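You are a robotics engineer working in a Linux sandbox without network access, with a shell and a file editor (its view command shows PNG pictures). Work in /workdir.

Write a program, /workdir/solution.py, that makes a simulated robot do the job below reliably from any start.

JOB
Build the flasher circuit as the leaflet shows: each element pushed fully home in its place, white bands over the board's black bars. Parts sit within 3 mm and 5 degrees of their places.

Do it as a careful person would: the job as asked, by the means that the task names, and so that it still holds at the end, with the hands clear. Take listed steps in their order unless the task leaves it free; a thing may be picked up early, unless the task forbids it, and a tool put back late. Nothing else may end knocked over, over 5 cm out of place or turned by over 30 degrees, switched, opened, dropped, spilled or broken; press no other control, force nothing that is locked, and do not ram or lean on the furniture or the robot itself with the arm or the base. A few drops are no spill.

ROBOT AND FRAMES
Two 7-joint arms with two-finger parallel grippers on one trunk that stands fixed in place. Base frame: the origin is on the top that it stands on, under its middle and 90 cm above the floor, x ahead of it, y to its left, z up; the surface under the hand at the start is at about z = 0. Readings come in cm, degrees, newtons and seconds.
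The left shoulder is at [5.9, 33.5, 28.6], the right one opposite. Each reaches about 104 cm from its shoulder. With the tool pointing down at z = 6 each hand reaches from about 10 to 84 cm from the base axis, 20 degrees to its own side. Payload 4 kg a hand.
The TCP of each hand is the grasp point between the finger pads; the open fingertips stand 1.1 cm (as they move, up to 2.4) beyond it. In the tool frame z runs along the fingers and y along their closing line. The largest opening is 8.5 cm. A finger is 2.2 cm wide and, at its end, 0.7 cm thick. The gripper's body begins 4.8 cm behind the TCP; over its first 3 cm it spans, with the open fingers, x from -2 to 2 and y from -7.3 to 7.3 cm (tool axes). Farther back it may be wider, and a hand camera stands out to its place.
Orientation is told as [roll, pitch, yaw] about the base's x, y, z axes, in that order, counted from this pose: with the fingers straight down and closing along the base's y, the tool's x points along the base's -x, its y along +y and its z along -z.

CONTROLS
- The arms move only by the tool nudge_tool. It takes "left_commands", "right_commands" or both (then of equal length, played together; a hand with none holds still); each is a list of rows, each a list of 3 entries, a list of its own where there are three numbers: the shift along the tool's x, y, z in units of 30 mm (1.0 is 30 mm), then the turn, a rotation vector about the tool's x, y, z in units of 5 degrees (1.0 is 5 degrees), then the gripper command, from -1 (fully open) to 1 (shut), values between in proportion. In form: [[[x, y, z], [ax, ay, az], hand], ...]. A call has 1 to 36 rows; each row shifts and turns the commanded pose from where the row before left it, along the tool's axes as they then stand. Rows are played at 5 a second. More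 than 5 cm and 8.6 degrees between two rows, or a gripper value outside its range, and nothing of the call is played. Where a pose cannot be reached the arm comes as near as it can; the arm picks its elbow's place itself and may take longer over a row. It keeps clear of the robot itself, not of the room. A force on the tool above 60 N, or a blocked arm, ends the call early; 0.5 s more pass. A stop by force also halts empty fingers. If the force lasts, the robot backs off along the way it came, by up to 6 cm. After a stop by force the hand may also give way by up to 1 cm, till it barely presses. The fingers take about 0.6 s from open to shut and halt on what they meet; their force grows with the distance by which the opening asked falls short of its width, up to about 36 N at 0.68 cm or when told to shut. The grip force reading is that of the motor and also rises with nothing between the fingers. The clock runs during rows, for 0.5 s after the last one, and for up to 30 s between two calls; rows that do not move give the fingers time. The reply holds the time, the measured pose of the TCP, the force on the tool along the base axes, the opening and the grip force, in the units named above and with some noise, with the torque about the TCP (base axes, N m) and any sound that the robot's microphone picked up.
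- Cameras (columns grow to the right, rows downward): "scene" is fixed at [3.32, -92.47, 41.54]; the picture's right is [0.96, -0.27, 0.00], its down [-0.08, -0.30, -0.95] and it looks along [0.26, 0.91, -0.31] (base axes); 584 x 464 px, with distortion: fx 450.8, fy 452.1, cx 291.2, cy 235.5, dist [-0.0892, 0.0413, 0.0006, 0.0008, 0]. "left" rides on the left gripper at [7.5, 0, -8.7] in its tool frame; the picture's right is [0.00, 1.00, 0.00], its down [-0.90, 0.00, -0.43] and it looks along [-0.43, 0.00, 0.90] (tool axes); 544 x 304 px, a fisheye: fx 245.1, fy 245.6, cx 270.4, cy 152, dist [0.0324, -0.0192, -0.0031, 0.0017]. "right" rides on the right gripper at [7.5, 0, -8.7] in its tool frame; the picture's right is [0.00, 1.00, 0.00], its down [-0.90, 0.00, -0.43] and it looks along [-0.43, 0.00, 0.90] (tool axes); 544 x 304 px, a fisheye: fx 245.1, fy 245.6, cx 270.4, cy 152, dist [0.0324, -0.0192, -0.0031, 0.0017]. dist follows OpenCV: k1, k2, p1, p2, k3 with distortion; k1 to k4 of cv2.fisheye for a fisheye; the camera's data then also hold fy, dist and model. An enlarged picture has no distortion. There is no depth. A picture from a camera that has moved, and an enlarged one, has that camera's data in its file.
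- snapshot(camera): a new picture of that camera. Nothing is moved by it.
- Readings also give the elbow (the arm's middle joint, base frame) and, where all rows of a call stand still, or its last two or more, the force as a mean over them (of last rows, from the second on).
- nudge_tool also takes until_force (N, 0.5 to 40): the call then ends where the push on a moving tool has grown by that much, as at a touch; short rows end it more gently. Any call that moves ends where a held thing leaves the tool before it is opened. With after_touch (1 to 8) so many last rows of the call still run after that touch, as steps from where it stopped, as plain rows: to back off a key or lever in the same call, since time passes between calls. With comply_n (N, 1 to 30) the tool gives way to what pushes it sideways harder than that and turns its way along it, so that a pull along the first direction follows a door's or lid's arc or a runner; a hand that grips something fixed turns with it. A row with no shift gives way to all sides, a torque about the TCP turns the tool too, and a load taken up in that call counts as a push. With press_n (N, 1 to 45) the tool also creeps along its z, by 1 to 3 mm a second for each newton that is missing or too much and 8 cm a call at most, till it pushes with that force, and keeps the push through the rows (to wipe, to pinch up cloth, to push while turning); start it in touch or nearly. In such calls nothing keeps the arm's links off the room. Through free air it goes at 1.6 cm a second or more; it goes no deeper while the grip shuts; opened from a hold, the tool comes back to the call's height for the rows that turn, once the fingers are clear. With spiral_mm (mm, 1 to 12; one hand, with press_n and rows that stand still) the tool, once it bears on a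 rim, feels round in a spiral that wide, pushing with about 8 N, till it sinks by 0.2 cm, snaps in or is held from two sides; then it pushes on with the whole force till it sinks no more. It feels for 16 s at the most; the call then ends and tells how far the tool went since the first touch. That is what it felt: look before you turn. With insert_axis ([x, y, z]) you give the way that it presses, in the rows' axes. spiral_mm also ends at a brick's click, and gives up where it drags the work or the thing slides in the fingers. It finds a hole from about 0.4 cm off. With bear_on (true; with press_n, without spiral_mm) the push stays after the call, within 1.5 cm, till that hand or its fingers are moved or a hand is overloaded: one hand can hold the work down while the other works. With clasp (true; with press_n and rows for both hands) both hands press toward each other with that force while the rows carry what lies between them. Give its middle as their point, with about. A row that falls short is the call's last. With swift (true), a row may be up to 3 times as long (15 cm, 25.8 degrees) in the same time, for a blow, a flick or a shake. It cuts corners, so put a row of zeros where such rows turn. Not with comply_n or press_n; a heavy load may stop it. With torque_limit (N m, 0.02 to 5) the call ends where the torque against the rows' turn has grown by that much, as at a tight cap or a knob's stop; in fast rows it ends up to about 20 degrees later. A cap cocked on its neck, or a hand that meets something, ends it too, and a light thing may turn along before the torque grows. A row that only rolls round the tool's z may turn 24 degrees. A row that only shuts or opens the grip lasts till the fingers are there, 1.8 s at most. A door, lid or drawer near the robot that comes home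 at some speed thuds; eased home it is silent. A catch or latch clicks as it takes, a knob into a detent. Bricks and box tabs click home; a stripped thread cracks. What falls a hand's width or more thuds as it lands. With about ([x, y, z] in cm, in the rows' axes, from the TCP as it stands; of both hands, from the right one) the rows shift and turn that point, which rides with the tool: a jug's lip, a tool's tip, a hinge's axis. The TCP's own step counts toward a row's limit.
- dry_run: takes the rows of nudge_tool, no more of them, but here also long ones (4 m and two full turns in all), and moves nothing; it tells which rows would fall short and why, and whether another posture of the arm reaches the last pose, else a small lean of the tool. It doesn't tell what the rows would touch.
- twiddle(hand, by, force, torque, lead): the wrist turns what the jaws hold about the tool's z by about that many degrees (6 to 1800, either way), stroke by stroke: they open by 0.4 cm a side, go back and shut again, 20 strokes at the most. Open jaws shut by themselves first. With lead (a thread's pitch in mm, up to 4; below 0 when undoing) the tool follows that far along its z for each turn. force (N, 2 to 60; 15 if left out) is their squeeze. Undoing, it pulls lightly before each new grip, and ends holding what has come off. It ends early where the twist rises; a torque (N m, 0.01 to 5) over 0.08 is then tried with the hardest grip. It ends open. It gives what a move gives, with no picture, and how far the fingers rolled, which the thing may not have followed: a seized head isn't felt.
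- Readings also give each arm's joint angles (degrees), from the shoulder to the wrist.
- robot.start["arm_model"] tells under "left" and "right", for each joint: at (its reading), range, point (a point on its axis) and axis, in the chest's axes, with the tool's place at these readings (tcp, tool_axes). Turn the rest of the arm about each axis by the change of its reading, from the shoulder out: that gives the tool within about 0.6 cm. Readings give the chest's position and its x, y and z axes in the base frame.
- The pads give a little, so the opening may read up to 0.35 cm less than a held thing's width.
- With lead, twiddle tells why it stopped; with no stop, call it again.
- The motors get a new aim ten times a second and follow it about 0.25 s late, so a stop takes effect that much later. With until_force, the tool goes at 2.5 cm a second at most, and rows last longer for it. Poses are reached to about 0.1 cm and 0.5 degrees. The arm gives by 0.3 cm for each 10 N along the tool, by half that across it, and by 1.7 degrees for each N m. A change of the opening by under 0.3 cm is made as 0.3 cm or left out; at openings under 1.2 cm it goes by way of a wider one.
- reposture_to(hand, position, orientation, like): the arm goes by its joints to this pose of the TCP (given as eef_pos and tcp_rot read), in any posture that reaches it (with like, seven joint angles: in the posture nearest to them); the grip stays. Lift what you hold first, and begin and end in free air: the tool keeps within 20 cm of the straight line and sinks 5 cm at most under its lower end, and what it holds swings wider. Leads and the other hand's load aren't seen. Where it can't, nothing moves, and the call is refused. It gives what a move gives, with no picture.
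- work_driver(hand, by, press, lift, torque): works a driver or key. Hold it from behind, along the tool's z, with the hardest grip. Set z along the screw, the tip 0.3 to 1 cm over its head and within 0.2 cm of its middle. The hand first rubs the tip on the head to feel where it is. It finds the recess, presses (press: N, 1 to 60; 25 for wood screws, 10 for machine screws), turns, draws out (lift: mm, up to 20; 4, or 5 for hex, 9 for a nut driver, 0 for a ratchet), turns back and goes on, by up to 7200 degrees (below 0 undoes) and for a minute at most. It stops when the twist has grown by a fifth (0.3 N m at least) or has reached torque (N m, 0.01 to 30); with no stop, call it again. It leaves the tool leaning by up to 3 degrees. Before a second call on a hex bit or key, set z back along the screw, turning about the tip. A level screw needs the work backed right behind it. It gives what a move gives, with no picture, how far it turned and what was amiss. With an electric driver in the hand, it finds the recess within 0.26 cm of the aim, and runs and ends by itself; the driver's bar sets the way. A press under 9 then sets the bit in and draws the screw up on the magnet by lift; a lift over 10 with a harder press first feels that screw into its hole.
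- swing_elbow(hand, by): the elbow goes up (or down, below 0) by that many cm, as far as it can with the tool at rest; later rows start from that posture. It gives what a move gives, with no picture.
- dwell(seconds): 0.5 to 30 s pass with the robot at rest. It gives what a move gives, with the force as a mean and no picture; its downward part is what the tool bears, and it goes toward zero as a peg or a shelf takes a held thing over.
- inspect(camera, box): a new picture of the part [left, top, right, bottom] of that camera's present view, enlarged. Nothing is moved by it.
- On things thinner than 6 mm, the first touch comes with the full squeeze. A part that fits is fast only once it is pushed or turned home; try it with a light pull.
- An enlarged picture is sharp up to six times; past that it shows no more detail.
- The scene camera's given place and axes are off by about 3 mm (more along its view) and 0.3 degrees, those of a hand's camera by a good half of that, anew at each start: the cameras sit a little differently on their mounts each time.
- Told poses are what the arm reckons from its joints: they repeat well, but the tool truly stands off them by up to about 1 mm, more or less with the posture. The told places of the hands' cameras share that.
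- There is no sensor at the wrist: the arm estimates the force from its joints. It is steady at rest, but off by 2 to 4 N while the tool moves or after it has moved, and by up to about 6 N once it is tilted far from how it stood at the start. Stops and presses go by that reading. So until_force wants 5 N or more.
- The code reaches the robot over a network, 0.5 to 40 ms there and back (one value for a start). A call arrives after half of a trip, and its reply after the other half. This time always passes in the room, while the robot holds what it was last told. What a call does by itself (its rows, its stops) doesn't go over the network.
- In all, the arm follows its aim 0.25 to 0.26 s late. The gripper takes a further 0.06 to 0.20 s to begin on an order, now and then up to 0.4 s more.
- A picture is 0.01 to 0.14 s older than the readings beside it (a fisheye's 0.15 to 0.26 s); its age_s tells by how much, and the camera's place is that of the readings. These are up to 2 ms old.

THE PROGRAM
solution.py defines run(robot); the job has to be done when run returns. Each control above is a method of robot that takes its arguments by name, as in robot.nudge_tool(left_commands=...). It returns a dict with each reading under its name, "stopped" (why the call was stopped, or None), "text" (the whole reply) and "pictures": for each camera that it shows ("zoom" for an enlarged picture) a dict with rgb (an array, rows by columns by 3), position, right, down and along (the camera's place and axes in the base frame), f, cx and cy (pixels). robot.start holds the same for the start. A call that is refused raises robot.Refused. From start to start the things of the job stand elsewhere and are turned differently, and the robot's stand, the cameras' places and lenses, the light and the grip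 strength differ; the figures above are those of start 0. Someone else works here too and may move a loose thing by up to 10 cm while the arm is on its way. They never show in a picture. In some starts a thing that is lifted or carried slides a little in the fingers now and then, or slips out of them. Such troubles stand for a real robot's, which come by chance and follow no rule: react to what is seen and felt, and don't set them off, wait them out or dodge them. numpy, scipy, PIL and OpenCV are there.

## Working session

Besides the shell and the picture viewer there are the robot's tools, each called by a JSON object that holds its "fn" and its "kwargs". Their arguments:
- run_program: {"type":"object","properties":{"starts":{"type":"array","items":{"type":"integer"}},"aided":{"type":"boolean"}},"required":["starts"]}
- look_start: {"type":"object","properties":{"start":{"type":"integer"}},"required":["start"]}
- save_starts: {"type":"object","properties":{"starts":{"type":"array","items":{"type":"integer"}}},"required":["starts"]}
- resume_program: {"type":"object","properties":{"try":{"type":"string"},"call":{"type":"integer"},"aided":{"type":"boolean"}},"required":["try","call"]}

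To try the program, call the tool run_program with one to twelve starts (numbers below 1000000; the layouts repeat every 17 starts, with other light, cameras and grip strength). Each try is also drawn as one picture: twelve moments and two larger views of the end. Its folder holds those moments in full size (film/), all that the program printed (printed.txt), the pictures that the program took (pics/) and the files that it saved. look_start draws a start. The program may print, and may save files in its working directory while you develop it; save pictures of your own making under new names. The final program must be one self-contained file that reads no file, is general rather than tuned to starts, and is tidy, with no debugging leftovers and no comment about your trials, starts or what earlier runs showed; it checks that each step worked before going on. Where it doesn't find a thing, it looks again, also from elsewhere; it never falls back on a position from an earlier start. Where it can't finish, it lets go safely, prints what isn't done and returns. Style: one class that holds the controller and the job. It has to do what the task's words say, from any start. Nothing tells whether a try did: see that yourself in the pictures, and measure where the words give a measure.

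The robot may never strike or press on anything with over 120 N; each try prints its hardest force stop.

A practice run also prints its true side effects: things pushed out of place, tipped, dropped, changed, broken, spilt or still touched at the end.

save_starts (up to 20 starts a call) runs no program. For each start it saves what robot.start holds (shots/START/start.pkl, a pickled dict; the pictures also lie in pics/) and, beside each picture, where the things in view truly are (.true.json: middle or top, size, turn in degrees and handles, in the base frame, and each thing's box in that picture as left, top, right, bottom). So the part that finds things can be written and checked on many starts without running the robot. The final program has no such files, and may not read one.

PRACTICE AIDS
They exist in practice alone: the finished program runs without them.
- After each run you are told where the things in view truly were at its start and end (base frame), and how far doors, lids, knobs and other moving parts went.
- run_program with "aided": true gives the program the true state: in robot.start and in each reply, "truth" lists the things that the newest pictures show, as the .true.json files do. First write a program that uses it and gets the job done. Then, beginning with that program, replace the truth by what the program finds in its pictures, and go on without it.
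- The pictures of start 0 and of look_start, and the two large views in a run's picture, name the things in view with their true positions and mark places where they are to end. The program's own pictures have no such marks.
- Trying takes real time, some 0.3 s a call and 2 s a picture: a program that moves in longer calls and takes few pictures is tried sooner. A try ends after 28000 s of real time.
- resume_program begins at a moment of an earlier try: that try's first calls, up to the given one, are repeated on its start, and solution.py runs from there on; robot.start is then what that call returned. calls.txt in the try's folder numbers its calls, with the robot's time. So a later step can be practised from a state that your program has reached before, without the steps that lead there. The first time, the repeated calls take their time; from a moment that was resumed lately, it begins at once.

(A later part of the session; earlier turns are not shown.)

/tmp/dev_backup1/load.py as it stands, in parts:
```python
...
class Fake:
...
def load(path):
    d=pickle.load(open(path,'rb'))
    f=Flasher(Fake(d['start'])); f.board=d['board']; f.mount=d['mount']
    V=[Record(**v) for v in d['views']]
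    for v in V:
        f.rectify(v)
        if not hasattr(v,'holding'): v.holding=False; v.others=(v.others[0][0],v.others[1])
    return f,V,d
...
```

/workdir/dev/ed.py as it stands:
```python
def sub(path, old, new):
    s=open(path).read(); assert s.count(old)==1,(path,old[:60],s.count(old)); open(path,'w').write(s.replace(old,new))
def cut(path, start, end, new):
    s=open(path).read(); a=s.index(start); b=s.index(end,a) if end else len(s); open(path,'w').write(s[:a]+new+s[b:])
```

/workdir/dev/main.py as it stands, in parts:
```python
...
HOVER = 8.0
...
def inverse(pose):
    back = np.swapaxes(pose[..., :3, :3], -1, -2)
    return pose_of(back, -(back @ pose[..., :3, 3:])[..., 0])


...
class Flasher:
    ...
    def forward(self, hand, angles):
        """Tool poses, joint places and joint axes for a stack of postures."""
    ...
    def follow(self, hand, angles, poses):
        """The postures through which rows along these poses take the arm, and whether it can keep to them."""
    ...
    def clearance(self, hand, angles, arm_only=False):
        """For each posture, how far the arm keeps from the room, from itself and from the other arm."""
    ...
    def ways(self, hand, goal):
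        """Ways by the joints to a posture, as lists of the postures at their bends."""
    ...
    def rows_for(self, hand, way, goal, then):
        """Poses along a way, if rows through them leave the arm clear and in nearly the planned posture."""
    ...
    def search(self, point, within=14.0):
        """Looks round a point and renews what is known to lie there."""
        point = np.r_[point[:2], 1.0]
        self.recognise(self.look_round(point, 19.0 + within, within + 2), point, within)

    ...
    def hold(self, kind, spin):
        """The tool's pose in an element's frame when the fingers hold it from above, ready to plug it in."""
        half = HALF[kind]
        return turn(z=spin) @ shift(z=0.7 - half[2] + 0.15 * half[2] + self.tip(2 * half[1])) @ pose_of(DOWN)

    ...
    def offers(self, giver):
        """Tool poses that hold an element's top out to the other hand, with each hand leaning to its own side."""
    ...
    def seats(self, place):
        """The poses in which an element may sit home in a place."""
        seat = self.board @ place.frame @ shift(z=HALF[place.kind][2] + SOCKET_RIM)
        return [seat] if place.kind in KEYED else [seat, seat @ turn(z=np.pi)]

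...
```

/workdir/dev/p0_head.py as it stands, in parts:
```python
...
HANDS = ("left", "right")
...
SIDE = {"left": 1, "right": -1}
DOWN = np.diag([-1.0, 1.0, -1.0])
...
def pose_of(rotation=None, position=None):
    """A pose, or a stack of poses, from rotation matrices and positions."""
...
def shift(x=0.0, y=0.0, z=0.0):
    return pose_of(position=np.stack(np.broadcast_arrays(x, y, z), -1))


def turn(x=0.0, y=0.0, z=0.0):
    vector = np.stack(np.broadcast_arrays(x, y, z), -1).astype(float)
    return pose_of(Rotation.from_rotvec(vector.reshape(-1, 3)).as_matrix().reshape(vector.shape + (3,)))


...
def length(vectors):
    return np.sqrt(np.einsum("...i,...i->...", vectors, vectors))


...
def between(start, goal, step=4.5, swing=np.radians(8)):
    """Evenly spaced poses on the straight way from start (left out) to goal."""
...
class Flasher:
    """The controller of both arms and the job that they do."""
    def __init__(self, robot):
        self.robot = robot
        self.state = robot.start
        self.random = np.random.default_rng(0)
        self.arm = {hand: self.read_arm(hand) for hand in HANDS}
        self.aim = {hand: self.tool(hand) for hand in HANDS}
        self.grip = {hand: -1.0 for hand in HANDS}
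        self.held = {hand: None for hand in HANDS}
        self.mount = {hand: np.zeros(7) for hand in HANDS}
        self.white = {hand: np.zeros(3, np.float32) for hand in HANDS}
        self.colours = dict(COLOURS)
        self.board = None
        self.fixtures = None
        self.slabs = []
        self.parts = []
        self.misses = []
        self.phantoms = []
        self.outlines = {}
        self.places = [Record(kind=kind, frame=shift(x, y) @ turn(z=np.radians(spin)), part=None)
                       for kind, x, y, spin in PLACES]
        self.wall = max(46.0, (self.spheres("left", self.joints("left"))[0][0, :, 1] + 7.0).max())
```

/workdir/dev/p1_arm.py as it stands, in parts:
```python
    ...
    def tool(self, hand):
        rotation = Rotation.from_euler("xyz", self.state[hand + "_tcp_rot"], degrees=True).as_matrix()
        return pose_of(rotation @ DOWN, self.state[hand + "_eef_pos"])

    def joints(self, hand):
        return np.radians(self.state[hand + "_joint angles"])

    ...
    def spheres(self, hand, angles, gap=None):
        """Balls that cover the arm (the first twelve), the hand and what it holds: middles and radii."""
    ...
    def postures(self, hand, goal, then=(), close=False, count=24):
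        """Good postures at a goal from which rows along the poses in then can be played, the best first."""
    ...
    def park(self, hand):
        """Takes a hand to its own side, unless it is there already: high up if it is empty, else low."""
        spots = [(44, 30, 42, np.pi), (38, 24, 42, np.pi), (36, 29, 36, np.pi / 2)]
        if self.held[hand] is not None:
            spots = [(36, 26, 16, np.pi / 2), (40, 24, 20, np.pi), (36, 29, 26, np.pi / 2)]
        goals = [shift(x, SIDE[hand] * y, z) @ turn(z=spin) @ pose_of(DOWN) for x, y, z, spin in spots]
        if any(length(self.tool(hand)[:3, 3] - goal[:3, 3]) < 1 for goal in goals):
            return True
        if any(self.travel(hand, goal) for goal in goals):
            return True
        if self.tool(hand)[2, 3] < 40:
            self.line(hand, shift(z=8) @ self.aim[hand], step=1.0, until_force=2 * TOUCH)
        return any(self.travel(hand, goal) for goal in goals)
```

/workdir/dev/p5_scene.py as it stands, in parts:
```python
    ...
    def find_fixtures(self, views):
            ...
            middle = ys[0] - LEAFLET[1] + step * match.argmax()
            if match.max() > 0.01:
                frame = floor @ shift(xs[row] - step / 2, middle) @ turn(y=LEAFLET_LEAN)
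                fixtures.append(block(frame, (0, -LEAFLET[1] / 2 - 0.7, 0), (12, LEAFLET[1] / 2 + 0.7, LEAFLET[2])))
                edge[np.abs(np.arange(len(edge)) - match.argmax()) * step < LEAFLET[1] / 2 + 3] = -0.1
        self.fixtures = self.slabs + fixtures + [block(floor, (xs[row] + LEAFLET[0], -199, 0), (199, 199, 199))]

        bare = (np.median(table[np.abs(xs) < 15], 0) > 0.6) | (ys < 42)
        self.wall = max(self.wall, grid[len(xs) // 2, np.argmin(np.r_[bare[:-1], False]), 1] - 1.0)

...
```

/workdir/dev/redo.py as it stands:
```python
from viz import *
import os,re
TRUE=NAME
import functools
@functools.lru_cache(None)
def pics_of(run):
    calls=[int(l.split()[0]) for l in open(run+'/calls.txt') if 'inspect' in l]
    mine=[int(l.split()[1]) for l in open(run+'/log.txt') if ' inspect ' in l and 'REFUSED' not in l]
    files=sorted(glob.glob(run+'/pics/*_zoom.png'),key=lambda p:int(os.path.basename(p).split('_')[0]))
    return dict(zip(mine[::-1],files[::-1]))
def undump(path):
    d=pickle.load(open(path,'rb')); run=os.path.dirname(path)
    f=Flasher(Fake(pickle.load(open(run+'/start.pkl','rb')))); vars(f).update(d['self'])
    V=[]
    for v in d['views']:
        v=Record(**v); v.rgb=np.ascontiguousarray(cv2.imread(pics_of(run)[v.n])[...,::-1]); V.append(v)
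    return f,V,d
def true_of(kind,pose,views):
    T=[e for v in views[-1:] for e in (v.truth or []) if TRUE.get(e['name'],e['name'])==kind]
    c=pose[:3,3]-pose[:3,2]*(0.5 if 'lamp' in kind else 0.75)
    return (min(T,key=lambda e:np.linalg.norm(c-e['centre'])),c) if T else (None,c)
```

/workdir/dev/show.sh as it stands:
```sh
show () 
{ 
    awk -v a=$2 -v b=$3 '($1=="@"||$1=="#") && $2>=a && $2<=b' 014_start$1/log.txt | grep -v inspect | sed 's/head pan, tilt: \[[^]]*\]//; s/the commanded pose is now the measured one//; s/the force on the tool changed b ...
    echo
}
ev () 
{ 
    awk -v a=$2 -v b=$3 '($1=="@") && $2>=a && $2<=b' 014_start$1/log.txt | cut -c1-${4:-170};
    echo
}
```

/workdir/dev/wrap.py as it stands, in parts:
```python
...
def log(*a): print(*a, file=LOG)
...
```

```bash
cd /workdir; cat dev/p4_fit.py; sed -n 1,93p dev/p3_colour.py
```

```text
    # ---- fitting boxes to pictures ----

    def patches(self, views, kind, centre, covers, detail=20.0, most=4):
        """Cut-outs of the views that show a point best, each with a map of how well its colours suit a kind."""
        radius, ranked, found = length(HALF[kind]) + 2.0, [], []
        probes = centre + corners_of(HALF[kind] if kind in SLABS else np.full(3, 0.7))
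        for view in views:
            shown = (self.in_sight(view, probes) & ~hidden_by(covers, view.eye, probes)).mean()
            if shown > 0.2:
                ranked.append([shown ** 2 / length(view.eye - centre), view])
        while ranked and len(found) < most:
            view = ranked.pop(int(np.argmax([entry[0] for entry in ranked])))[1]
            for entry in ranked:
                entry[0] *= min(1.0, 0.3 + 2 * length(unit(entry[1].eye - centre) - unit(view.eye - centre)))
            density = view.f / max((centre - view.eye) @ view.pose[:3, 2], 5.0)
            low, high = (np.clip(self.project(view, centre) + side * radius * density, 0, view.rgb.shape[0])
                         for side in (-1, 1))
            patch = self.cut_out(view, low, high, min(1.0, detail / density))
            density = min(density, detail)
            unlike = self.unlikeness(patch)
            own = NAMES.index("wood" if kind in SLABS else kind)
            likeness = 0.5 + 0.5 * np.tanh((np.delete(unlike, own, -1).min(-1) - unlike[..., own]) / 1.5)
            patch.image = np.dstack([patch.tones * (1.5, 1.5, 1), likeness]).astype(np.float32)
            brush = np.ones((int(0.12 * density) * 2 + 3,) * 2, np.uint8)
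            patch.lines = np.tanh(cv2.morphologyEx(patch.image[..., 2].copy(), cv2.MORPH_TOPHAT, brush) / 0.3)
            for pose, half in covers:
                inner, eye = carry(inverse(pose), np.array([centre, view.eye]))
                face = np.argmax(np.abs(inner) - half)
                if eye[face] * np.sign(inner[face]) < half[face]:
                    self.blot(patch, patch.free, carry(pose, corners_of(half)))
            patch.free[[0, -1]] = patch.free[:, [0, -1]] = 0
            patch.grain = max(0.04, 1.3 / density)
            found.append(patch)
        return found

    def agreement(self, patches, kind, poses, reach=0.0):
        """How well the edges of a box in each pose lie on the edges and colours that the patches show."""
        half, along = HALF[kind], np.repeat(np.arange(3), 3)
        first, second = (along + 1) % 3, (along + 2) % 3
        signs = np.zeros((9, 3))
        signs[range(9), first], signs[range(9), second] = np.tile([[1, 1, -1], [1, -1, 1]], 3)
        axes, core = np.eye(3)[along], half - BEVEL
        steps = axes[:, None] * (core[along, None] * np.linspace(-0.85, 0.85, 6))[..., None]
        widths = np.array([1.0, 0.35, 0.65, 0.65, 0.35, 1.0])
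        total, weights = np.zeros((2, len(poses)))
        for patch in patches:
            eye = carry(inverse(poses), patch.eye[None])
            facing = np.abs(eye[:, 0]) > core
            faces = sum(facing[:, axis] * (signs[range(9), axis] > 0) * 1 for axis in (first, second))
            middles = signs * np.sign(eye) * core
            across = np.cross(axes, unit(middles - eye))
            weight = length(across) * half[along]
            across = unit(across) * np.sign((across * middles).sum(-1, keepdims=True))
            offsets = np.outer(np.maximum(reach * widths, patch.grain), (-1, 1)) + BEVEL * (faces == 1)[..., None, None]
            points = (middles[:, :, None] + steps)[..., None, :] + offsets[..., None] * across[:, :, None, None]
            pixels = self.project(patch, carry(poses, points.reshape(len(poses), -1, 3)))
            seen = sample(patch.image, pixels).reshape(len(poses), 9, 6, 2, 4)
            shown = sample(patch.free, pixels).reshape(len(poses), 9, 6, 2).min(-1) * weight[..., None]
            change = seen[..., 0, :] - seen[..., 1, :]
            contrast = length(change[..., :3])
            contrast = contrast ** 2 / (contrast ** 2 + 0.02)
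            outline = shown * (faces == 1)[..., None]
            total += (outline * (contrast + change[..., 3])).sum((1, 2)) / 2
            total += (shown * (faces == 2)[..., None] * (contrast - 0.25 + np.abs(change[..., 3]))).sum((1, 2)) / 3
            weights += outline.sum((1, 2))
            if kind == "transistor":
                total += outline.sum((1, 2)) * 0.45 * self.ring_seen(patch, poses, eye, reach)
        return total / (weights + 3 * half.sum() / 4)

    def ring_seen(self, patch, poses, eye, reach):
        """How much of a transistor's white ring shows on the broad face that each pose turns to the eye."""
        angles = np.linspace(0, 2 * np.pi, 16, endpoint=False)
        radii = RING + np.linspace(-0.5, 0.5, 5)[:, None] * reach
        ring = np.stack([radii * np.cos(angles), radii * np.sin(angles), 0 * radii * angles], -1).reshape(-1, 3)
        points = carry(poses, ring + UP * np.sign(eye) * HALF["transistor"])
        seen = sample(patch.lines, self.project(patch, points)).reshape(len(poses), 5, -1).max(1).mean(1)
        return np.maximum(seen - 0.35, 0) / 0.65 * np.clip(3 * np.abs(unit(eye)[:, 0, 2]) - 1, 0, 1)

    def polish(self, patches, kind, pose, spread, frame=np.eye(4), rounds=10, count=90, trust=0.002):
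        """The best pose near a given one, and its agreement; spread is the doubt along and about a frame's axes."""
        spread, pivot = np.asarray(spread, float), pose_of(frame[:3, :3], pose[:3, 3])
        mean, scatter, rest = np.zeros(6), np.eye(6), inverse(pivot) @ pose
        widest = min(0.45, 1.2 * max(spread[:3].max(), spread[3:].max() * HALF[kind].max()))
        for reach in np.geomspace(widest, 0.06, rounds):
            steps = mean + self.random.normal(size=(count, 6)) @ np.linalg.cholesky(scatter + 1e-6 * np.eye(6)).T
            merit = self.agreement(patches, kind, pivot @ twist(steps * spread) @ rest, reach)
            best = steps[np.argsort(trust * (steps ** 2) @ (spread > 0) - merit)[:count // 7]]
            scatter = 0.3 * scatter + 0.7 * (best - mean).T @ (best - mean) / len(best)
            mean = best.mean(0)
        pose = pivot @ twist(mean * spread) @ rest
        return pose, self.agreement(patches, kind, pose[None], 0.15)[0]

    def pins_seen(self, patches, kind, pose, covers):
        """Above zero where pins show as this pose has them, below zero where they should show and don't."""
        depths = HALF[kind][2] + np.array([0.35, 0.6, 0.85, 1.1, 1.3])
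        points = carry(pose, np.array([[x, y, -depth] for x, y in PINS[kind] for depth in depths]))
        total = 0.0
        for patch in patches:
            across = np.cross(pose[:3, 2], unit(points - patch.eye))
            offsets = np.array([-0.42, -0.12, 0, 0.12, 0.42])[:, None, None] * unit(across)
            pixels = self.project(patch, points + offsets)
            seen = sample(patch.image, pixels)[..., :3]
            ridge = (length(seen[1:4] - (seen[0] + seen[4]) / 2) - 0.6 * length(seen[0] - seen[4])).max(0).clip(0)
            shown = sample(patch.free, pixels).min(0)
            shown *= ~hidden_by(covers + [(pose, HALF[kind] + 0.1)], patch.eye, points)
            total += (shown * length(across) ** 2 * (ridge ** 2 / (ridge ** 2 + 0.012) - 0.35)).mean()
        return total / len(patches)

    def print_seen(self, patches, kind, pose):
        """Above zero where the white band, or a transistor's symbol, shows on the top as this pose has it."""
        if kind == "transistor":
            strokes = np.array(SYMBOL, float)
            bright = np.vstack([np.linspace(start, end, 6)[1:-1] for start, end in strokes])
            aside = np.repeat(unit(strokes[:, 1] - strokes[:, 0]) @ [[0, 1], [-1, 0]], 4, axis=0)
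            spots = bright + np.array([-0.24, -0.06, 0, 0.06, 0.24])[:, None, None] * aside
        elif kind in BANDED:
            band = np.array(list(itertools.product(1.8 - BAND * np.array([0.35, 0.7]), (-0.6, -0.35, 0.35, 0.6))))
            spots = np.stack([band, -band])
        else:
            return 0.0
        points = carry(pose @ shift(z=HALF[kind][2]), np.pad(spots, ((0, 0), (0, 0), (0, 1))))
        total = weights = 0.0
        for patch in patches:
            pixels = self.project(patch, points)
            tones = sample(patch.tones, pixels)
            if kind == "transistor":
                lead = (tones[1:4, :, 2].max(0) - tones[[0, 4], :, 2].mean(0)) / 0.4
            else:
                lead = (length(tones[1, :, :2]) - length(tones[0, :, :2])) / 0.35
            weight = sample(patch.free, pixels).min(0) * max(unit(patch.eye - points[0, 0]) @ pose[:3, 2] - 0.25, 0)
            total, weights = total + (weight * np.tanh(lead)).mean(), weights + weight.mean()
        return total / (weights + 0.1)

    @staticmethod
    def twins(kind):
        """The turns that take an element's body into itself."""
        return pose_of(CUBE_TURNS[np.abs(np.abs(CUBE_TURNS) @ HALF[kind] - HALF[kind]).max(1) < 0.11])

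    def orient(self, patches, part, pose, covers):
        """Of the poses that fill the same box, the one that pins and print speak for.

        The element keeps how sure its top and its turn are, and what was sure before counts for the given pose.
        """
        kind, half, twins = part.kind, HALF[part.kind], self.twins(part.kind)
        poses = pose @ twins
        prints = np.array([self.print_seen(patches, kind, option) for option in poses])
        merit = np.array([self.pins_seen(patches, kind, option, covers) for option in poses]) + 0.4 * prints
        merit += min(part.top_sure, 0.5) * (twins[:, 2, 2] > 0.5)
        prints += min(part.turn_sure, 0.6) * (angle_of(twins) < 0.1)
        if part.in_hand is not None:
            merit -= np.abs(twins[:, 1, 2]) * (kind != "transistor")
        else:
            tips = carry(poses, np.c_[PINS[kind], np.full(len(PINS[kind]), -half[2] - PIN_LENGTH)])
            sunk = np.where(poses[:, 2, 2] > 0.95, tips[..., 2].min(1), distance_to(self.room(), tips).min(1))
            afloat = distance_to(self.room(), pose[None, :3, 3])[0] > half[2] + 0.7
            merit += np.minimum(sunk + 0.4, 0) - (0.1 + 0.3 * afloat) * (poses[:, 2, 2] < -0.8)
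        same_top = poses[:, :3, 2] @ poses[merit.argmax(), :3, 2] > 0.5
        best, rival = np.argsort(np.where(same_top, angle_of(twins) / 1e3 - prints, 9))[:2]
        part.top_sure = merit.max() - merit[~same_top].max()
        part.turn_sure = prints[best] - prints[rival] if kind in KEYED else 1.0
        return poses[best]

    def rests(self, kind, point):
        """The level poses in which an element can rest near a point, but for its turn about the vertical."""
        half, supports = HALF[kind], [0.0]
        for pose, size in self.slabs + [self.board_box()]:
            if (np.abs(carry(inverse(pose), point[None])[0, :2]) < size[:2] + 1.5).all():
                supports.append(pose[2, 3] + size[2])
        ways = [(turn(x=np.pi / 2), half[1]), (turn(), half[2])]
        ways += [(turn(), half[2] + PIN_LENGTH) if kind == "transistor" else (turn(y=np.pi / 2), half[0])]
        return [shift(point[0], point[1], support + height) @ way for support in supports for way, height in ways]

    def levelled(self, kind, pose):
        """The level resting pose that is nearly this one, if there is one."""
        axis = np.abs(pose[2, :3]).argmax()
        upward = pose[:3, axis] * np.sign(pose[2, axis])
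        heights = np.array([rest[2, 3] for rest in self.rests(kind, pose[:3, 3])
                            if abs(np.abs(rest[2, :3]) @ HALF[kind] - HALF[kind][axis]) < 0.11])
        height = heights[np.abs(heights - pose[2, 3]).argmin()]
        if upward[2] < np.cos(np.radians(11)) or abs(height - pose[2, 3]) > 0.5:
            return None
        return aligned(pose_of(pose[:3, :3], np.r_[pose[:2, 3], height]), upward, UP)

    def fit(self, kind, views, point, known=None):
        """The element of a kind that the views show near a point; None if they show none."""
        covers = [box for box in self.obstacles(point, 25, known)[1:] if distance_to([box], point) > 0.3]
        patches = self.patches(views, kind, point, covers)
        if not patches:
            return None
        wide = 0.55 * HALF[kind][1]
        count = 5j if kind == "transistor" else 3j
        grid = np.mgrid[-wide:wide:count, -wide:wide:count, 0:1, 0:1, 0:1, 0:np.pi:np.pi / 12].reshape(6, -1).T
        rays, seeds = np.array([unit(point - patch.eye) for patch in patches]), []
        for rest in self.rests(kind, point):
            pivot = shift(*point + (rays / rays[:, 2:]).mean(0) * (rest[2, 3] + 0.5 - point[2]) - 0.5 * UP)
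            poses = pivot @ twist(grid) @ pose_of(rest[:3, :3])
            merit = self.agreement(patches, kind, poses, 0.45)
            seeds.append((merit.max(), poses[merit.argmax()]))
        seeds = [pose for _, pose in sorted(seeds, key=lambda seed: -seed[0])[:2]]
        before = [] if known is None else [known.pose]
        pose, merit = best_of(self.polish(patches, kind, seed, (0.3, 0.3, 0, 0, 0, 0.15), rounds=7, count=50)
                              for seed in seeds + (before if before and known.level else []))
        part = Record(kind=kind, in_hand=None, level=True, seated=False, merit=merit, top_sure=0.0, turn_sure=0.0)
        part.stereo = max(length(rays - rays[0])) > 0.2
        if part.stereo and 0.25 < merit < (1.2 if kind == "transistor" else 0.88):
            free, gain = self.fit_freely(patches, kind, [pose] + seeds + before)
            level = self.levelled(kind, free)
            if gain > merit + 0.05 and level is not None:
                pose, part.merit = best_of([(pose, merit), self.polish(patches, kind, level, (0.1, 0.1, 0, 0, 0, 0.05))])
            elif gain > merit + 0.05 and self.propped(kind, free, covers):
                pose, part.merit, part.level = free, gain, False
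        part.pose = self.orient(patches, part, pose, covers)
        return part

    def fit_freely(self, patches, kind, seeds):
        """The best pose, tilted or not, near some seeds."""
        free, merit = self.polish(patches, kind, seeds[0], (0.2, 0.2, 0.3, 0.15, 0.15, 0.1), rounds=7, count=60)
        if merit > (1.1 if kind == "transistor" else 0.8):
            return free, merit
        tilts = turn(*0.6 * np.array([[1, -1, 0, 0], [0, 0, 1, -1], [0, 0, 0, 0]]))
        starts = [pose_of(tilt[:3, :3] @ seed[:3, :3], seed[:3, 3]) for seed in seeds[1:3] for tilt in tilts]
        rough, _ = best_of(self.polish(patches, kind, start, (0.3, 0.3, 0.4, 0.25, 0.25, 0.2), rounds=5, count=50)
                           for start in starts + seeds[3:])
        return best_of([(free, merit), self.polish(patches, kind, rough, (0.15,) * 3 + (0.1,) * 3)])

    @staticmethod
    def propped(kind, pose, covers):
        """Whether something stands near enough to hold an element in a tilted pose, pins either way."""
        outside = np.mgrid[-1:1:5j, -1:1:5j, -1:1:5j].reshape(3, -1).T * HALF[kind]
        tips = [[x, y, side * (HALF[kind][2] + PIN_LENGTH)] for x, y in PINS[kind] for side in (-1, 1)]
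        return distance_to(covers, carry(pose, np.vstack([outside, tips]))).min() < 0.4

    # ---- colours ----

    @staticmethod
    def tone_of(rgb):
        red, green, blue = np.moveaxis(np.log(np.asarray(rgb, np.float32) + 4), -1, 0)
        return np.stack([red - green, blue - green, (red + green + blue) / 3], -1)

    def balance(self, views):
        """Learns each camera's white from the board, and the table's colour from the strip in front of it."""
        paper = carry(self.board, np.mgrid[-9:9:19j, -14:14:29j, 0:1].reshape(3, -1).T)
        strip = carry(self.board, np.mgrid[-22:-12:11j, -20:20:41j, 0:1].reshape(3, -1).T - UP * BOARD[2])
        whites, tables = {hand: [] for hand in HANDS}, []
        for view in views:
            seen = [points[self.in_sight(view, points)] for points in (paper, strip)]
            tones = [np.median(self.tone_of(sample(view.rgb, self.project(view, points))), 0)
                     for points in seen if len(points) > 60]
            if len(seen[0]) > 60:
                whites[view.hand].append(tones[0] * (1, 1, 0))
                tables += [tone - tones[0] for tone in tones[1:]]
        for hand in HANDS:
            self.white[hand] = np.median(whites[hand] or whites[OTHER[hand]], 0).astype(np.float32)
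        if tables:
            self.colours["table"] = tuple(np.median(tables, 0))

    def over_board(self, view, pixels):
        """Whether the board's top lies behind each pixel."""
        points = carry(inverse(self.board), self.ground(view, pixels, BOARD[2]))
        return (np.abs(points[..., :2]) < BOARD[:2] / 2).all(-1)

    def lit(self, view):
        """How bright white would be in each part of a picture, and how warm the board looks in it."""
        if "lit" not in view.maps:
            tones = self.tone_of(cv2.resize(view.rgb, (68, 68), interpolation=cv2.INTER_AREA)) - self.white[view.hand]
            on_board = self.over_board(view, (np.mgrid[0:68, 0:68].T + 0.5) * view.rgb.shape[0] / 68)
            guess, weight = np.zeros((2, 68, 68), np.float32)
            for colour, where in ((self.colours["table"], ~on_board), (COLOURS["wood"], ~on_board), (0 * UP, on_board)):
                match = where & (length(tones[..., :2] - colour[:2]) < 0.08)
                guess[match], weight[match] = tones[match, 2] - colour[2], 1.0
            usual = np.quantile(guess[weight > 0], 0.6) if weight.sum() > 50 else 5.1
            weight *= np.abs(guess - usual) < 0.4
            blur = np.clip(4.0 * view.f / view.eye[2] * 68 / view.rgb.shape[0], 4, 20)
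            paper = tones[on_board & (weight > 0)] @ (1, -1, 0)
            view.maps["lit"] = ((cv2.GaussianBlur(guess * weight, (0, 0), blur) + 0.02 * usual)
                                / (cv2.GaussianBlur(weight, (0, 0), blur) + 0.02),
                                np.quantile(paper, 0.4) if len(paper) > 150 else 0.0)
        return view.maps["lit"]

    def cut_out(self, view, low, high, scale):
        """A part of a picture, scaled, as a view of its own that holds tones in place of colours."""
        size = np.maximum(((high - low) * scale).astype(int), 2)
        pixels = np.mgrid[0:size[0], 0:size[1]].T / scale + low
        soft = cv2.GaussianBlur(view.rgb.astype(np.float32), (0, 0), max(0.6, 0.5 / scale))
        tones, (brightness, warmth) = self.tone_of(sample(soft, pixels)) - self.white[view.hand], self.lit(view)
        tones[..., 2] -= sample(brightness, (pixels + 0.5) * 68 / view.rgb.shape[0] - 0.5)
        return Record(pose=view.pose, eye=view.eye, f=view.f * scale, middle=(view.middle - low) * scale,
                      tones=tones, free=sample(self.free_of_robot(view), pixels) * np.float32(1),
                      on_board=self.over_board(view, pixels),
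                      warmth=cv2.GaussianBlur(tones[..., 0] - tones[..., 1], (0, 0), 0.9) - warmth)

    def unlikeness(self, patch):
        """How unlike each pixel is to each of the known colours, allowing for shade and for glare.

        Over the board, its paper takes the table's place: a link is a little warmer, the switch a little cooler.
        """
        def spaced(tone):
            strength = length(tone[..., :2])[..., None] + 1e-6
            return np.concatenate([tone[..., :2] * np.arcsinh(strength / 0.3) / strength * 8, tone[..., 2:] * 4], -1)

        def logs(colour):
            return np.array([colour[0], 0, colour[1]]) + colour[2] - (colour[0] + colour[1]) / 3

        shade, glare = (grid.reshape(-1, 1) for grid in np.meshgrid((0.12, 0.25, 0.5, 1.0, 1.4), (0, 0.03, 0.09, 0.25)))
        light = shade * np.exp(2.2 * logs(np.multiply(self.colours["table"], (1, 1, 0))) * (shade < 0.3) * 0.6)
        flat, result = spaced(patch.tones).reshape(-1, 3).astype(np.float32), []
        for name, colour in self.colours.items():
            rarity = 1.1 * np.log(shade) ** 2 + 14 * glare + 6 * (shade < 0.2) * (name in ("table", "wood"))
            looks = self.tone_of(200 * (light * np.exp(2.2 * logs(colour)) + glare) ** (1 / 2.2) - 4) - UP * np.log(200)
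            looks = spaced(looks).astype(np.float32)
            result.append((looks @ flat.T * -2 + (length(looks)[:, None] ** 2 + rarity).astype(np.float32)).min(0))
        result = (np.stack(result, -1) + length(flat)[:, None] ** 2).reshape(patch.warmth.shape + (-1,))
        tinge = np.maximum(patch.warmth + 0.08 * np.minimum(patch.tones[..., 2], 0.15) - 0.026, -0.028 - patch.warmth)
        paper = result[..., [NAMES.index("link"), NAMES.index("switch")]].min(-1) + 70 * np.maximum(tinge, -0.024)
        result[patch.on_board, NAMES.index("table")] = paper[patch.on_board]
        return result

    def labelled(self, view):
        """A whole picture at half size with the name of the likeliest colour at each pixel."""
        if "labelled" not in view.maps:
            small = self.cut_out(view, np.zeros(2), np.array(view.rgb.shape[1::-1]), 0.5)
            small.labels = np.where(small.free > 0, self.unlikeness(small).argmin(-1), 255).astype(np.uint8)
            view.maps["labelled"] = small
        return view.maps["labelled"]
```

```bash
cd /workdir/runs; sed -n '763,764p' 014_start35/calls.txt | cut -c1-400; ls 014_start35 | sed 's/_[0-9]*\././' | sort | uniq -c; cat ../dev/ikpred.py | head -40
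```

```text
763 1383.1 s nudge_tool
764 1384.4 s nudge_tool
      1 calls.txt
     27 fill.pkl
      1 film
      1 film.png
     31 gauge.pkl
     19 judge.pkl
      1 log.txt
      1 pics
      1 printed.txt
     10 recognise.pkl
     26 refresh.pkl
      1 solution.py
      1 start.pkl
import re,glob,pickle,sys,numpy as np
sys.path.insert(0,'dev')
from kin import *
from scipy.spatial.transform import Slerp
np.set_printoptions(precision=1,suppress=True,linewidth=170)
def follow(k,q0,q1,W):
    p0,R0,_,_=k.fk(q0); p1,R1,_,_=k.fk(q1); q=q0[None].copy()
    sl=Slerp([0,1],Rot.from_matrix([R0[0],R1[0]]))
    for t in np.linspace(0,1,30)[1:]:
        for _ in range(2):
            p,R,P,A=k.fk(q)
            e=np.r_[(p0+(p1-p0)*t-p)[0]/30,Rot.from_matrix(sl(t).as_matrix()@R[0].T).as_rotvec()]
            J=np.concatenate([np.cross(A,p[:,None]-P)/30,A],2)[0]
            q=q+(W[:,None]*J)@np.linalg.solve(J.T@(W[:,None]*J)+1e-6*np.eye(6),e)
    return q[0]
for s in (0,1,3,6,9,12):
    st=pickle.load(open(f'shots/{s}/start.pkl','rb'))
    q={h:np.radians(st[h+'_joint angles']) for h in('left','right')}
    for l in open(glob.glob(f'runs/00[56]_start{s}/log.txt')[0]):
        if not l.startswith('go'): continue
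        h=l.split()[1]; q1=np.radians(eval(re.findall(r'\[[^\]]*\]',l)[2]))
        k=Kin(st['arm_model'][h],np.array(st['chest position']))
        if np.abs(q1-q[h]).max()>.1 and s in (0,1,3):
            f=follow(k,q[h],q1,np.ones(7))
            print(s,h,np.degrees(q[h]),np.degrees(q1),'elbow err',k.fk(f)[2][0,3]-k.fk(q1)[2][0,3])
        q[h]=q1
```

```bash
cd /workdir/dev; cat ed.py; python3 - <<'E'
from ed import *
sub('p0_head.py','''        self.wall = max(46.0, (self.spheres("left", self.joints("left"))[0][0, :, 1] + 7.0).max())''','''        middles, radii = self.spheres("left", self.joints("left"))
        self.wall = max(46.0, (middles[0, :, 1] + radii).max() - 1.0)''')
sub('p5_scene.py','''        self.wall = max(self.wall, grid[len(xs) // 2, np.argmin(np.r_[bare[:-1], False]), 1] - 1.0)''','''        self.wall = max(46.0, grid[len(xs) // 2, np.argmin(np.r_[bare[:-1], False]), 1] - 1.0)''')
cut('p1_arm.py','''        spots = [(44, 30, 42, np.pi)''','''        if any(length(self.tool(hand)[:3, 3] - goal''','''        spots = [(44, 0, 42, np.pi), (38, 6, 42, np.pi), (36, 1, 36, np.pi / 2)]
        if self.held[hand] is not None:
            spots = [(36, 4, 16, np.pi / 2), (40, 6, 20, np.pi), (36, 1, 26, np.pi / 2)]
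        aside = 30 if self.fixtures is None else max(30, 37 + SIDE[hand] * self.board[1, 3])
        goals = [shift(x, SIDE[hand] * (aside - y), z) @ turn(z=spin) @ pose_of(DOWN) for x, y, z, spin in spots]
''')
E
./build.sh; sed -n '/def park/,$p' p1_arm.py; cat > t19.py <<'E'
from redo import *
import sys
for s in sys.argv[1:]:
    f,V,d=undump(sorted(glob.glob('../runs/014_start%s/fill_*.pkl'%s))[0])
    st=pickle.load(open('../runs/014_start%s/start.pkl'%s,'rb')); print(s,f.board[:2,3].round(1),'wall %.1f'%f.wall,'init %.1f'%Flasher(Fake(st)).wall, np.degrees(f.arm['left'].high).round())
    f.wall=f.board[1,3]+55
    for h in HANDS:
        aside=max(30,37+SIDE[h]*f.board[1,3]); q=f.postures(h,shift(44,SIDE[h]*aside,42)@turn(z=np.pi)@pose_of(DOWN))
        f.state[h+'_joint angles']=np.degrees(q[0])
    for h in HANDS:
        out=[]
        for place in f.places:
            r=''
            for spin in (np.arange(4)*np.pi/2 if place.kind=='transistor' else (0,np.pi)):
                goal=f.seats(place)[0]@f.hold(place.kind,spin); hover=shift(z=6.2)@goal@shift(-2,0,0)
                way = np.vstack([between(hover, shift(z=5.5) @ goal), between(shift(z=5.5) @ goal, goal, 2.0)])
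                r+='+' if len(f.postures(h,hover,way)) else '-'
            out.append(r)
        print('  ',h[0],' '.join(out))
E
OMP_NUM_THREADS=1 python3 t19.py 42 43 46 47 39 34 40
```

```text
def sub(path, old, new):
    s=open(path).read(); assert s.count(old)==1,(path,old[:60],s.count(old)); open(path,'w').write(s.replace(old,new))
def cut(path, start, end, new):
    s=open(path).read(); a=s.index(start); b=s.index(end,a) if end else len(s); open(path,'w').write(s[:a]+new+s[b:])
    def park(self, hand):
        """Takes a hand to its own side, unless it is there already: high up if it is empty, else low."""
        spots = [(44, 0, 42, np.pi), (38, 6, 42, np.pi), (36, 1, 36, np.pi / 2)]
        if self.held[hand] is not None:
            spots = [(36, 4, 16, np.pi / 2), (40, 6, 20, np.pi), (36, 1, 26, np.pi / 2)]
        aside = 30 if self.fixtures is None else max(30, 37 + SIDE[hand] * self.board[1, 3])
        goals = [shift(x, SIDE[hand] * (aside - y), z) @ turn(z=spin) @ pose_of(DOWN) for x, y, z, spin in spots]
        if any(length(self.tool(hand)[:3, 3] - goal[:3, 3]) < 1 for goal in goals):
            return True
        if any(self.travel(hand, goal) for goal in goals):
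            return True
        if self.tool(hand)[2, 3] < 40:
            self.line(hand, shift(z=8) @ self.aim[hand], step=1.0, until_force=2 * TOUCH)
        return any(self.travel(hand, goal) for goal in goals)
42 [34.7 13.5] wall 68.5 init 56.9 [175. 126. 175. 145. 175. 117. 175.]
   l ++++ ++++ ++ ++ ++ ++ ++ ++ ++ ++ ++ ++ -- ++ ++ ++
   r ++++ ++++ ++ ++ ++ ++ ++ ++ ++ ++ ++ ++ ++ ++ ++ ++
43 [34.7 -6.5] wall 48.5 init 47.0 [175. 126. 175. 145. 175. 117. 175.]
   l ++++ ++++ ++ ++ ++ ++ ++ ++ ++ ++ ++ ++ ++ ++ ++ ++
   r ++++ ++++ ++ ++ ++ ++ ++ ++ ++ ++ ++ ++ ++ ++ ++ ++
46 [34.7 13.5] wall 68.5 init 54.7 [175. 126. 175. 145. 175. 117. 175.]
   l ++++ ++++ ++ ++ ++ ++ ++ ++ ++ ++ ++ ++ -- ++ ++ ++
   r ++++ ++++ ++ ++ ++ ++ ++ ++ ++ ++ ++ ++ ++ ++ ++ ++
47 [29.8 -1.5] wall 53.5 init 48.5 [175. 126. 175. 145. 175. 117. 175.]
   l ++++ ++++ ++ ++ ++ ++ ++ ++ ++ ++ ++ ++ ++ ++ ++ ++
   r ++++ ++++ ++ ++ ++ ++ ++ ++ ++ ++ ++ ++ ++ ++ ++ ++
39 [34.6  8.5] wall 66.4 init 60.5 [175. 126. 175. 145. 175. 117. 175.]
   l ++++ ++++ ++ ++ ++ ++ ++ ++ ++ ++ ++ ++ ++ ++ ++ ++
   r ++++ ++++ ++ ++ ++ ++ ++ ++ ++ ++ ++ ++ ++ ++ ++ ++
34 [34.8 -6.5] wall 48.7 init 47.7 [175. 126. 175. 145. 175. 117. 175.]
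   l ++++ ++++ ++ ++ ++ ++ ++ ++ ++ ++ ++ ++ ++ ++ ++ ++
   r ++++ ++++ ++ ++ ++ ++ ++ ++ ++ ++ ++ ++ ++ ++ ++ ++
40 [34.7 13.4] wall 67.9 init 56.8 [175. 126. 175. 145. 175. 117. 175.]
   l ++++ ++++ ++ ++ ++ ++ ++ ++ ++ ++ ++ ++ -- ++ ++ ++
   r ++++ ++++ ++ ++ ++ ++ ++ ++ ++ ++ ++ ++ ++ ++ ++ ++
```

```bash
cd /workdir/dev; cat > t20.py <<'E'
from redo import *
import sys
f,V,d=undump('../runs/014_start35/refresh_0755.pkl' if os.path.exists('../runs/014_start35/refresh_0755.pkl') else sorted(glob.glob('../runs/014_start35/refresh_075*.pkl'))[0])
part=f.parts[d['part']]; q=np.radians([83,20,14,128,-10,33,4]); f.state['left_joint angles']=np.degrees(q); f.state['left_finger_gap']=3.6
tool=f.forward('left',q)[0][0]; f.state['left_eef_pos']=tool[:3,3]; f.state['left_tcp_rot']=[0.3,0,115.3]; f.aim['left']=tool
part.in_hand=inverse(shift(z=-8)@tool)@part.pose; part.width=3.6; f.held['left']=part; f.parts.remove(part) if False else None
f.parts=[p for p in f.parts if p is not part]
offer=next(f.offers('left')); then=between(offer, offer @ shift(z=-HOVER), 2.0)
for k in range(6):
    P=f.postures('left',offer,then)
    for a in P[:2]:
        for way in itertools.islice(f.ways('left',a),1):
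            poses=f.rows_for('left',way,offer,then)
            print(np.degrees(a).round(),len(way),None if poses is None else len(poses))
            if poses is not None:
                tr,_=f.follow('left',q,poses); print('   ',np.degrees(tr[0,-1]).round(), np.degrees(tr[0,:,5]).round(), f.clearance('left',tr[0]).round(1)[-6:])
E
OMP_NUM_THREADS=1 python3 t20.py
```

```text
[ 20.  26.  -1. 138. -94.  41. 158.] 2 14
    [ -6.  32. -35. 137. -96.  24. 161.] [33. 33. 33. 33. 33. 32. 31. 30. 29. 27. 25. 24. 23. 24.] [6.4 5.7 4.6 3.9 4.2 4.8]
[ 22.  26.   2. 138. -94.  42. 157.] 2 14
    [ -5.  31. -34. 137. -96.  24. 161.] [33. 34. 34. 33. 33. 32. 32. 31. 29. 28. 26. 24. 23. 24.] [6.5 5.8 4.7 3.9 4.2 4.8]
[ 15.  27.  -7. 138. -94.  38. 158.] 2 14
    [ -7.  32. -37. 137. -96.  22. 161.] [33. 33. 33. 33. 32. 31. 30. 29. 28. 26. 24. 23. 21. 22.] [6.2 5.6 4.5 3.8 4.2 4.8]
[ 13.  27. -10. 138. -94.  37. 158.] 2 14
    [ -8.  33. -38. 137. -97.  21. 161.] [33. 33. 33. 32. 32. 31. 30. 29. 27. 26. 24. 22. 21. 21.] [6.1 5.5 4.4 3.8 4.2 4.7]
[ 22.  26.   2. 138. -94.  42. 157.] 2 14
    [ -5.  31. -34. 137. -96.  24. 161.] [33. 34. 34. 33. 33. 32. 32. 31. 29. 28. 26. 24. 23. 24.] [6.5 5.8 4.7 3.9 4.2 4.8]
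[ 15.  27.  -7. 138. -94.  38. 158.] 2 14
    [ -7.  32. -37. 137. -97.  22. 161.] [33. 33. 33. 33. 32. 31. 30. 29. 28. 26. 24. 22. 21. 22.] [6.2 5.6 4.5 3.8 4.2 4.8]
[ 20.  26.  -1. 138. -94.  41. 158.] 2 14
    [ -6.  31. -35. 137. -96.  24. 161.] [33. 33. 33. 33. 33. 32. 31. 30. 29. 27. 25. 24. 23. 24.] [6.4 5.8 4.6 3.9 4.2 4.8]
[ 22.  26.   2. 138. -94.  42. 157.] 2 14
    [ -5.  31. -34. 137. -96.  24. 161.] [33. 34. 34. 33. 33. 32. 32. 30. 29. 28. 26. 24. 23. 24.] [6.5 5.8 4.7 3.9 4.2 4.8]
[ 21.  26.   1. 138. -94.  42. 157.] 2 14
    [ -5.  31. -34. 137. -96.  24. 161.] [33. 34. 34. 33. 33. 32. 31. 30. 29. 28. 26. 24. 23. 24.] [6.4 5.8 4.7 3.9 4.2 4.8]
[ 17.  27.  -5. 138. -94.  39. 158.] 2 14
    [ -7.  32. -36. 137. -96.  23. 161.] [33. 33. 33. 33. 32. 31. 31. 29. 28. 26. 25. 23. 22. 23.] [6.3 5.6 4.5 3.8 4.2 4.8]
[ 17.  27.  -4. 138. -94.  40. 158.] 2 14
    [ -6.  32. -36. 137. -96.  23. 161.] [33. 33. 33. 33. 32. 32. 31. 30. 28. 27. 25. 23. 22. 23.] [6.3 5.7 4.5 3.8 4.2 4.8]
[ 31.  26.  13. 138. -94.  47. 157.] 2 14
    [ -3.  30. -31. 137. -96.  26. 160.] [34. 34. 34. 34. 34. 34. 33. 32. 31. 29. 28. 26. 25. 26.] [6.7 6.1 4.9 3.9 4.1 4.8]
```

```bash
cd /workdir/runs; . ../dev/show.sh; show 34 1029 1034 260; python3 - <<'E'
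import glob,re,numpy as np
R=[]
for d in sorted(glob.glob('014_*')):
    L=[l for l in open(d+'/log.txt') if l.startswith('  #') and ' nud ' in l]
    for i,l in enumerate(L):
        if "38.0}" in l:
            g=lambda l:(eval(re.search(r't[\d.]+ (\[[^\]]*\])',l).group(1))[2],eval(re.search(r'F (\[[^\]]*\])',l).group(1))[2])
            R.append((*g(L[i-1]),*g(l),'stopped' in l,'snap' in l, 'snap' in L[i-1],'spiral' in L[i-1], '60 N (the' in l))
R=np.array(R,float); np.set_printoptions(precision=1,suppress=True)
print(len(R),'stopped',R[:,4].mean(),'snap',R[:,5].mean(),'snap before',R[:,6].mean(),'spiral',R[:,7].mean())
print('F before',np.quantile(R[:,1],[0,.1,.5,.9,1]),'F after not stopped',np.quantile(R[R[:,4]==0,3],[0,.1,.5,.9,1]),'stopped',np.quantile(R[R[:,4]==1,3],[0,.1,.5,.9,1]))
print(R[R[:,8]==1]); print(R[(R[:,5]+R[:,6])==0])
E
```

```text
  # 1029 nud l 2  t1851.9 [30.68, -11.87, 7.49] [-0.1, -0.4, 179.8] F [-1.2, -0.2, 0.4] gap 1.68 [ 69  42  13  91 -12  48 -50] 
  # 1030 nud l 8 {'until_force': 8.0} t1854.3 [30.79, -11.84, 6.38] [-0.1, -0.4, 179.8] F [-1.6, 0.2, 2.8] gap 1.68 [ 69  44  13  91 -13  47 -50] stopped in row 8 (left hand): the force on the tool changed by as much as was asked; the commanded pose now lies o
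  # 1031 nud l 4 {'press_n': 12, 'spiral_mm': 4} t1871.4 [30.71, -11.84, 5.68] [-0.1, 0.1, -177.8] F [0.2, 1.2, 12.4] gap 1.71 [ 69  44  13  92 -13  46 -53] the left tool went since the first touch: [-0.08, 0.01, -0.64]
@ 1031 t1871 feel_in True spiral h 0.33
  # 1032 nud l 11 {'until_force': 38.0} t1874.1 [30.74, -11.84, 4.96] [-0.1, 0.1, -178.0] F [-0.1, 1.0, 3.0] gap 1.71 [ 69  45  13  92 -13  45 -53] heard: snap | stops so far: 1, the hardest at 60 N | stopped in row 11 (left hand): the force on the tool passed
  # 1033 nud l 1  t1875.5 [30.74, -11.84, 4.96] [-0.2, 0.1, -177.5] F [0.4, 0.9, 2.5] gap 2.27 [ 69  45  13  92 -13  45 -53] stops so far: 1, the hardest at 60 N
  # 1034 nud l 4  t1876.8 [30.73, -11.82, 8.46] [-0.1, 0.2, -177.5] F [-0.1, 0.7, -0.9] gap 2.27 [ 70  41  14  91 -12  49 -54] stops so far: 1, the hardest at 60 N

173 stopped 0.8092485549132948 snap 0.9653179190751445 snap before 0.028901734104046242 spiral 0.8554913294797688
F before [-4.   0.1  2.9 10.  13.1] F after not stopped [33.7 35.7 40.1 43.3 44.8] stopped [-3.4 -0.4  1.3  2.8  4.3]
[[ 5.7 12.4  5.   3.   1.   1.   0.   1.   1. ]
 [ 6.2  8.3  4.8  1.8  1.   1.   0.   1.   1. ]]
[[ 6.3  8.7  5.4 43.4  0.   0.   0.   1.   0. ]]
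```

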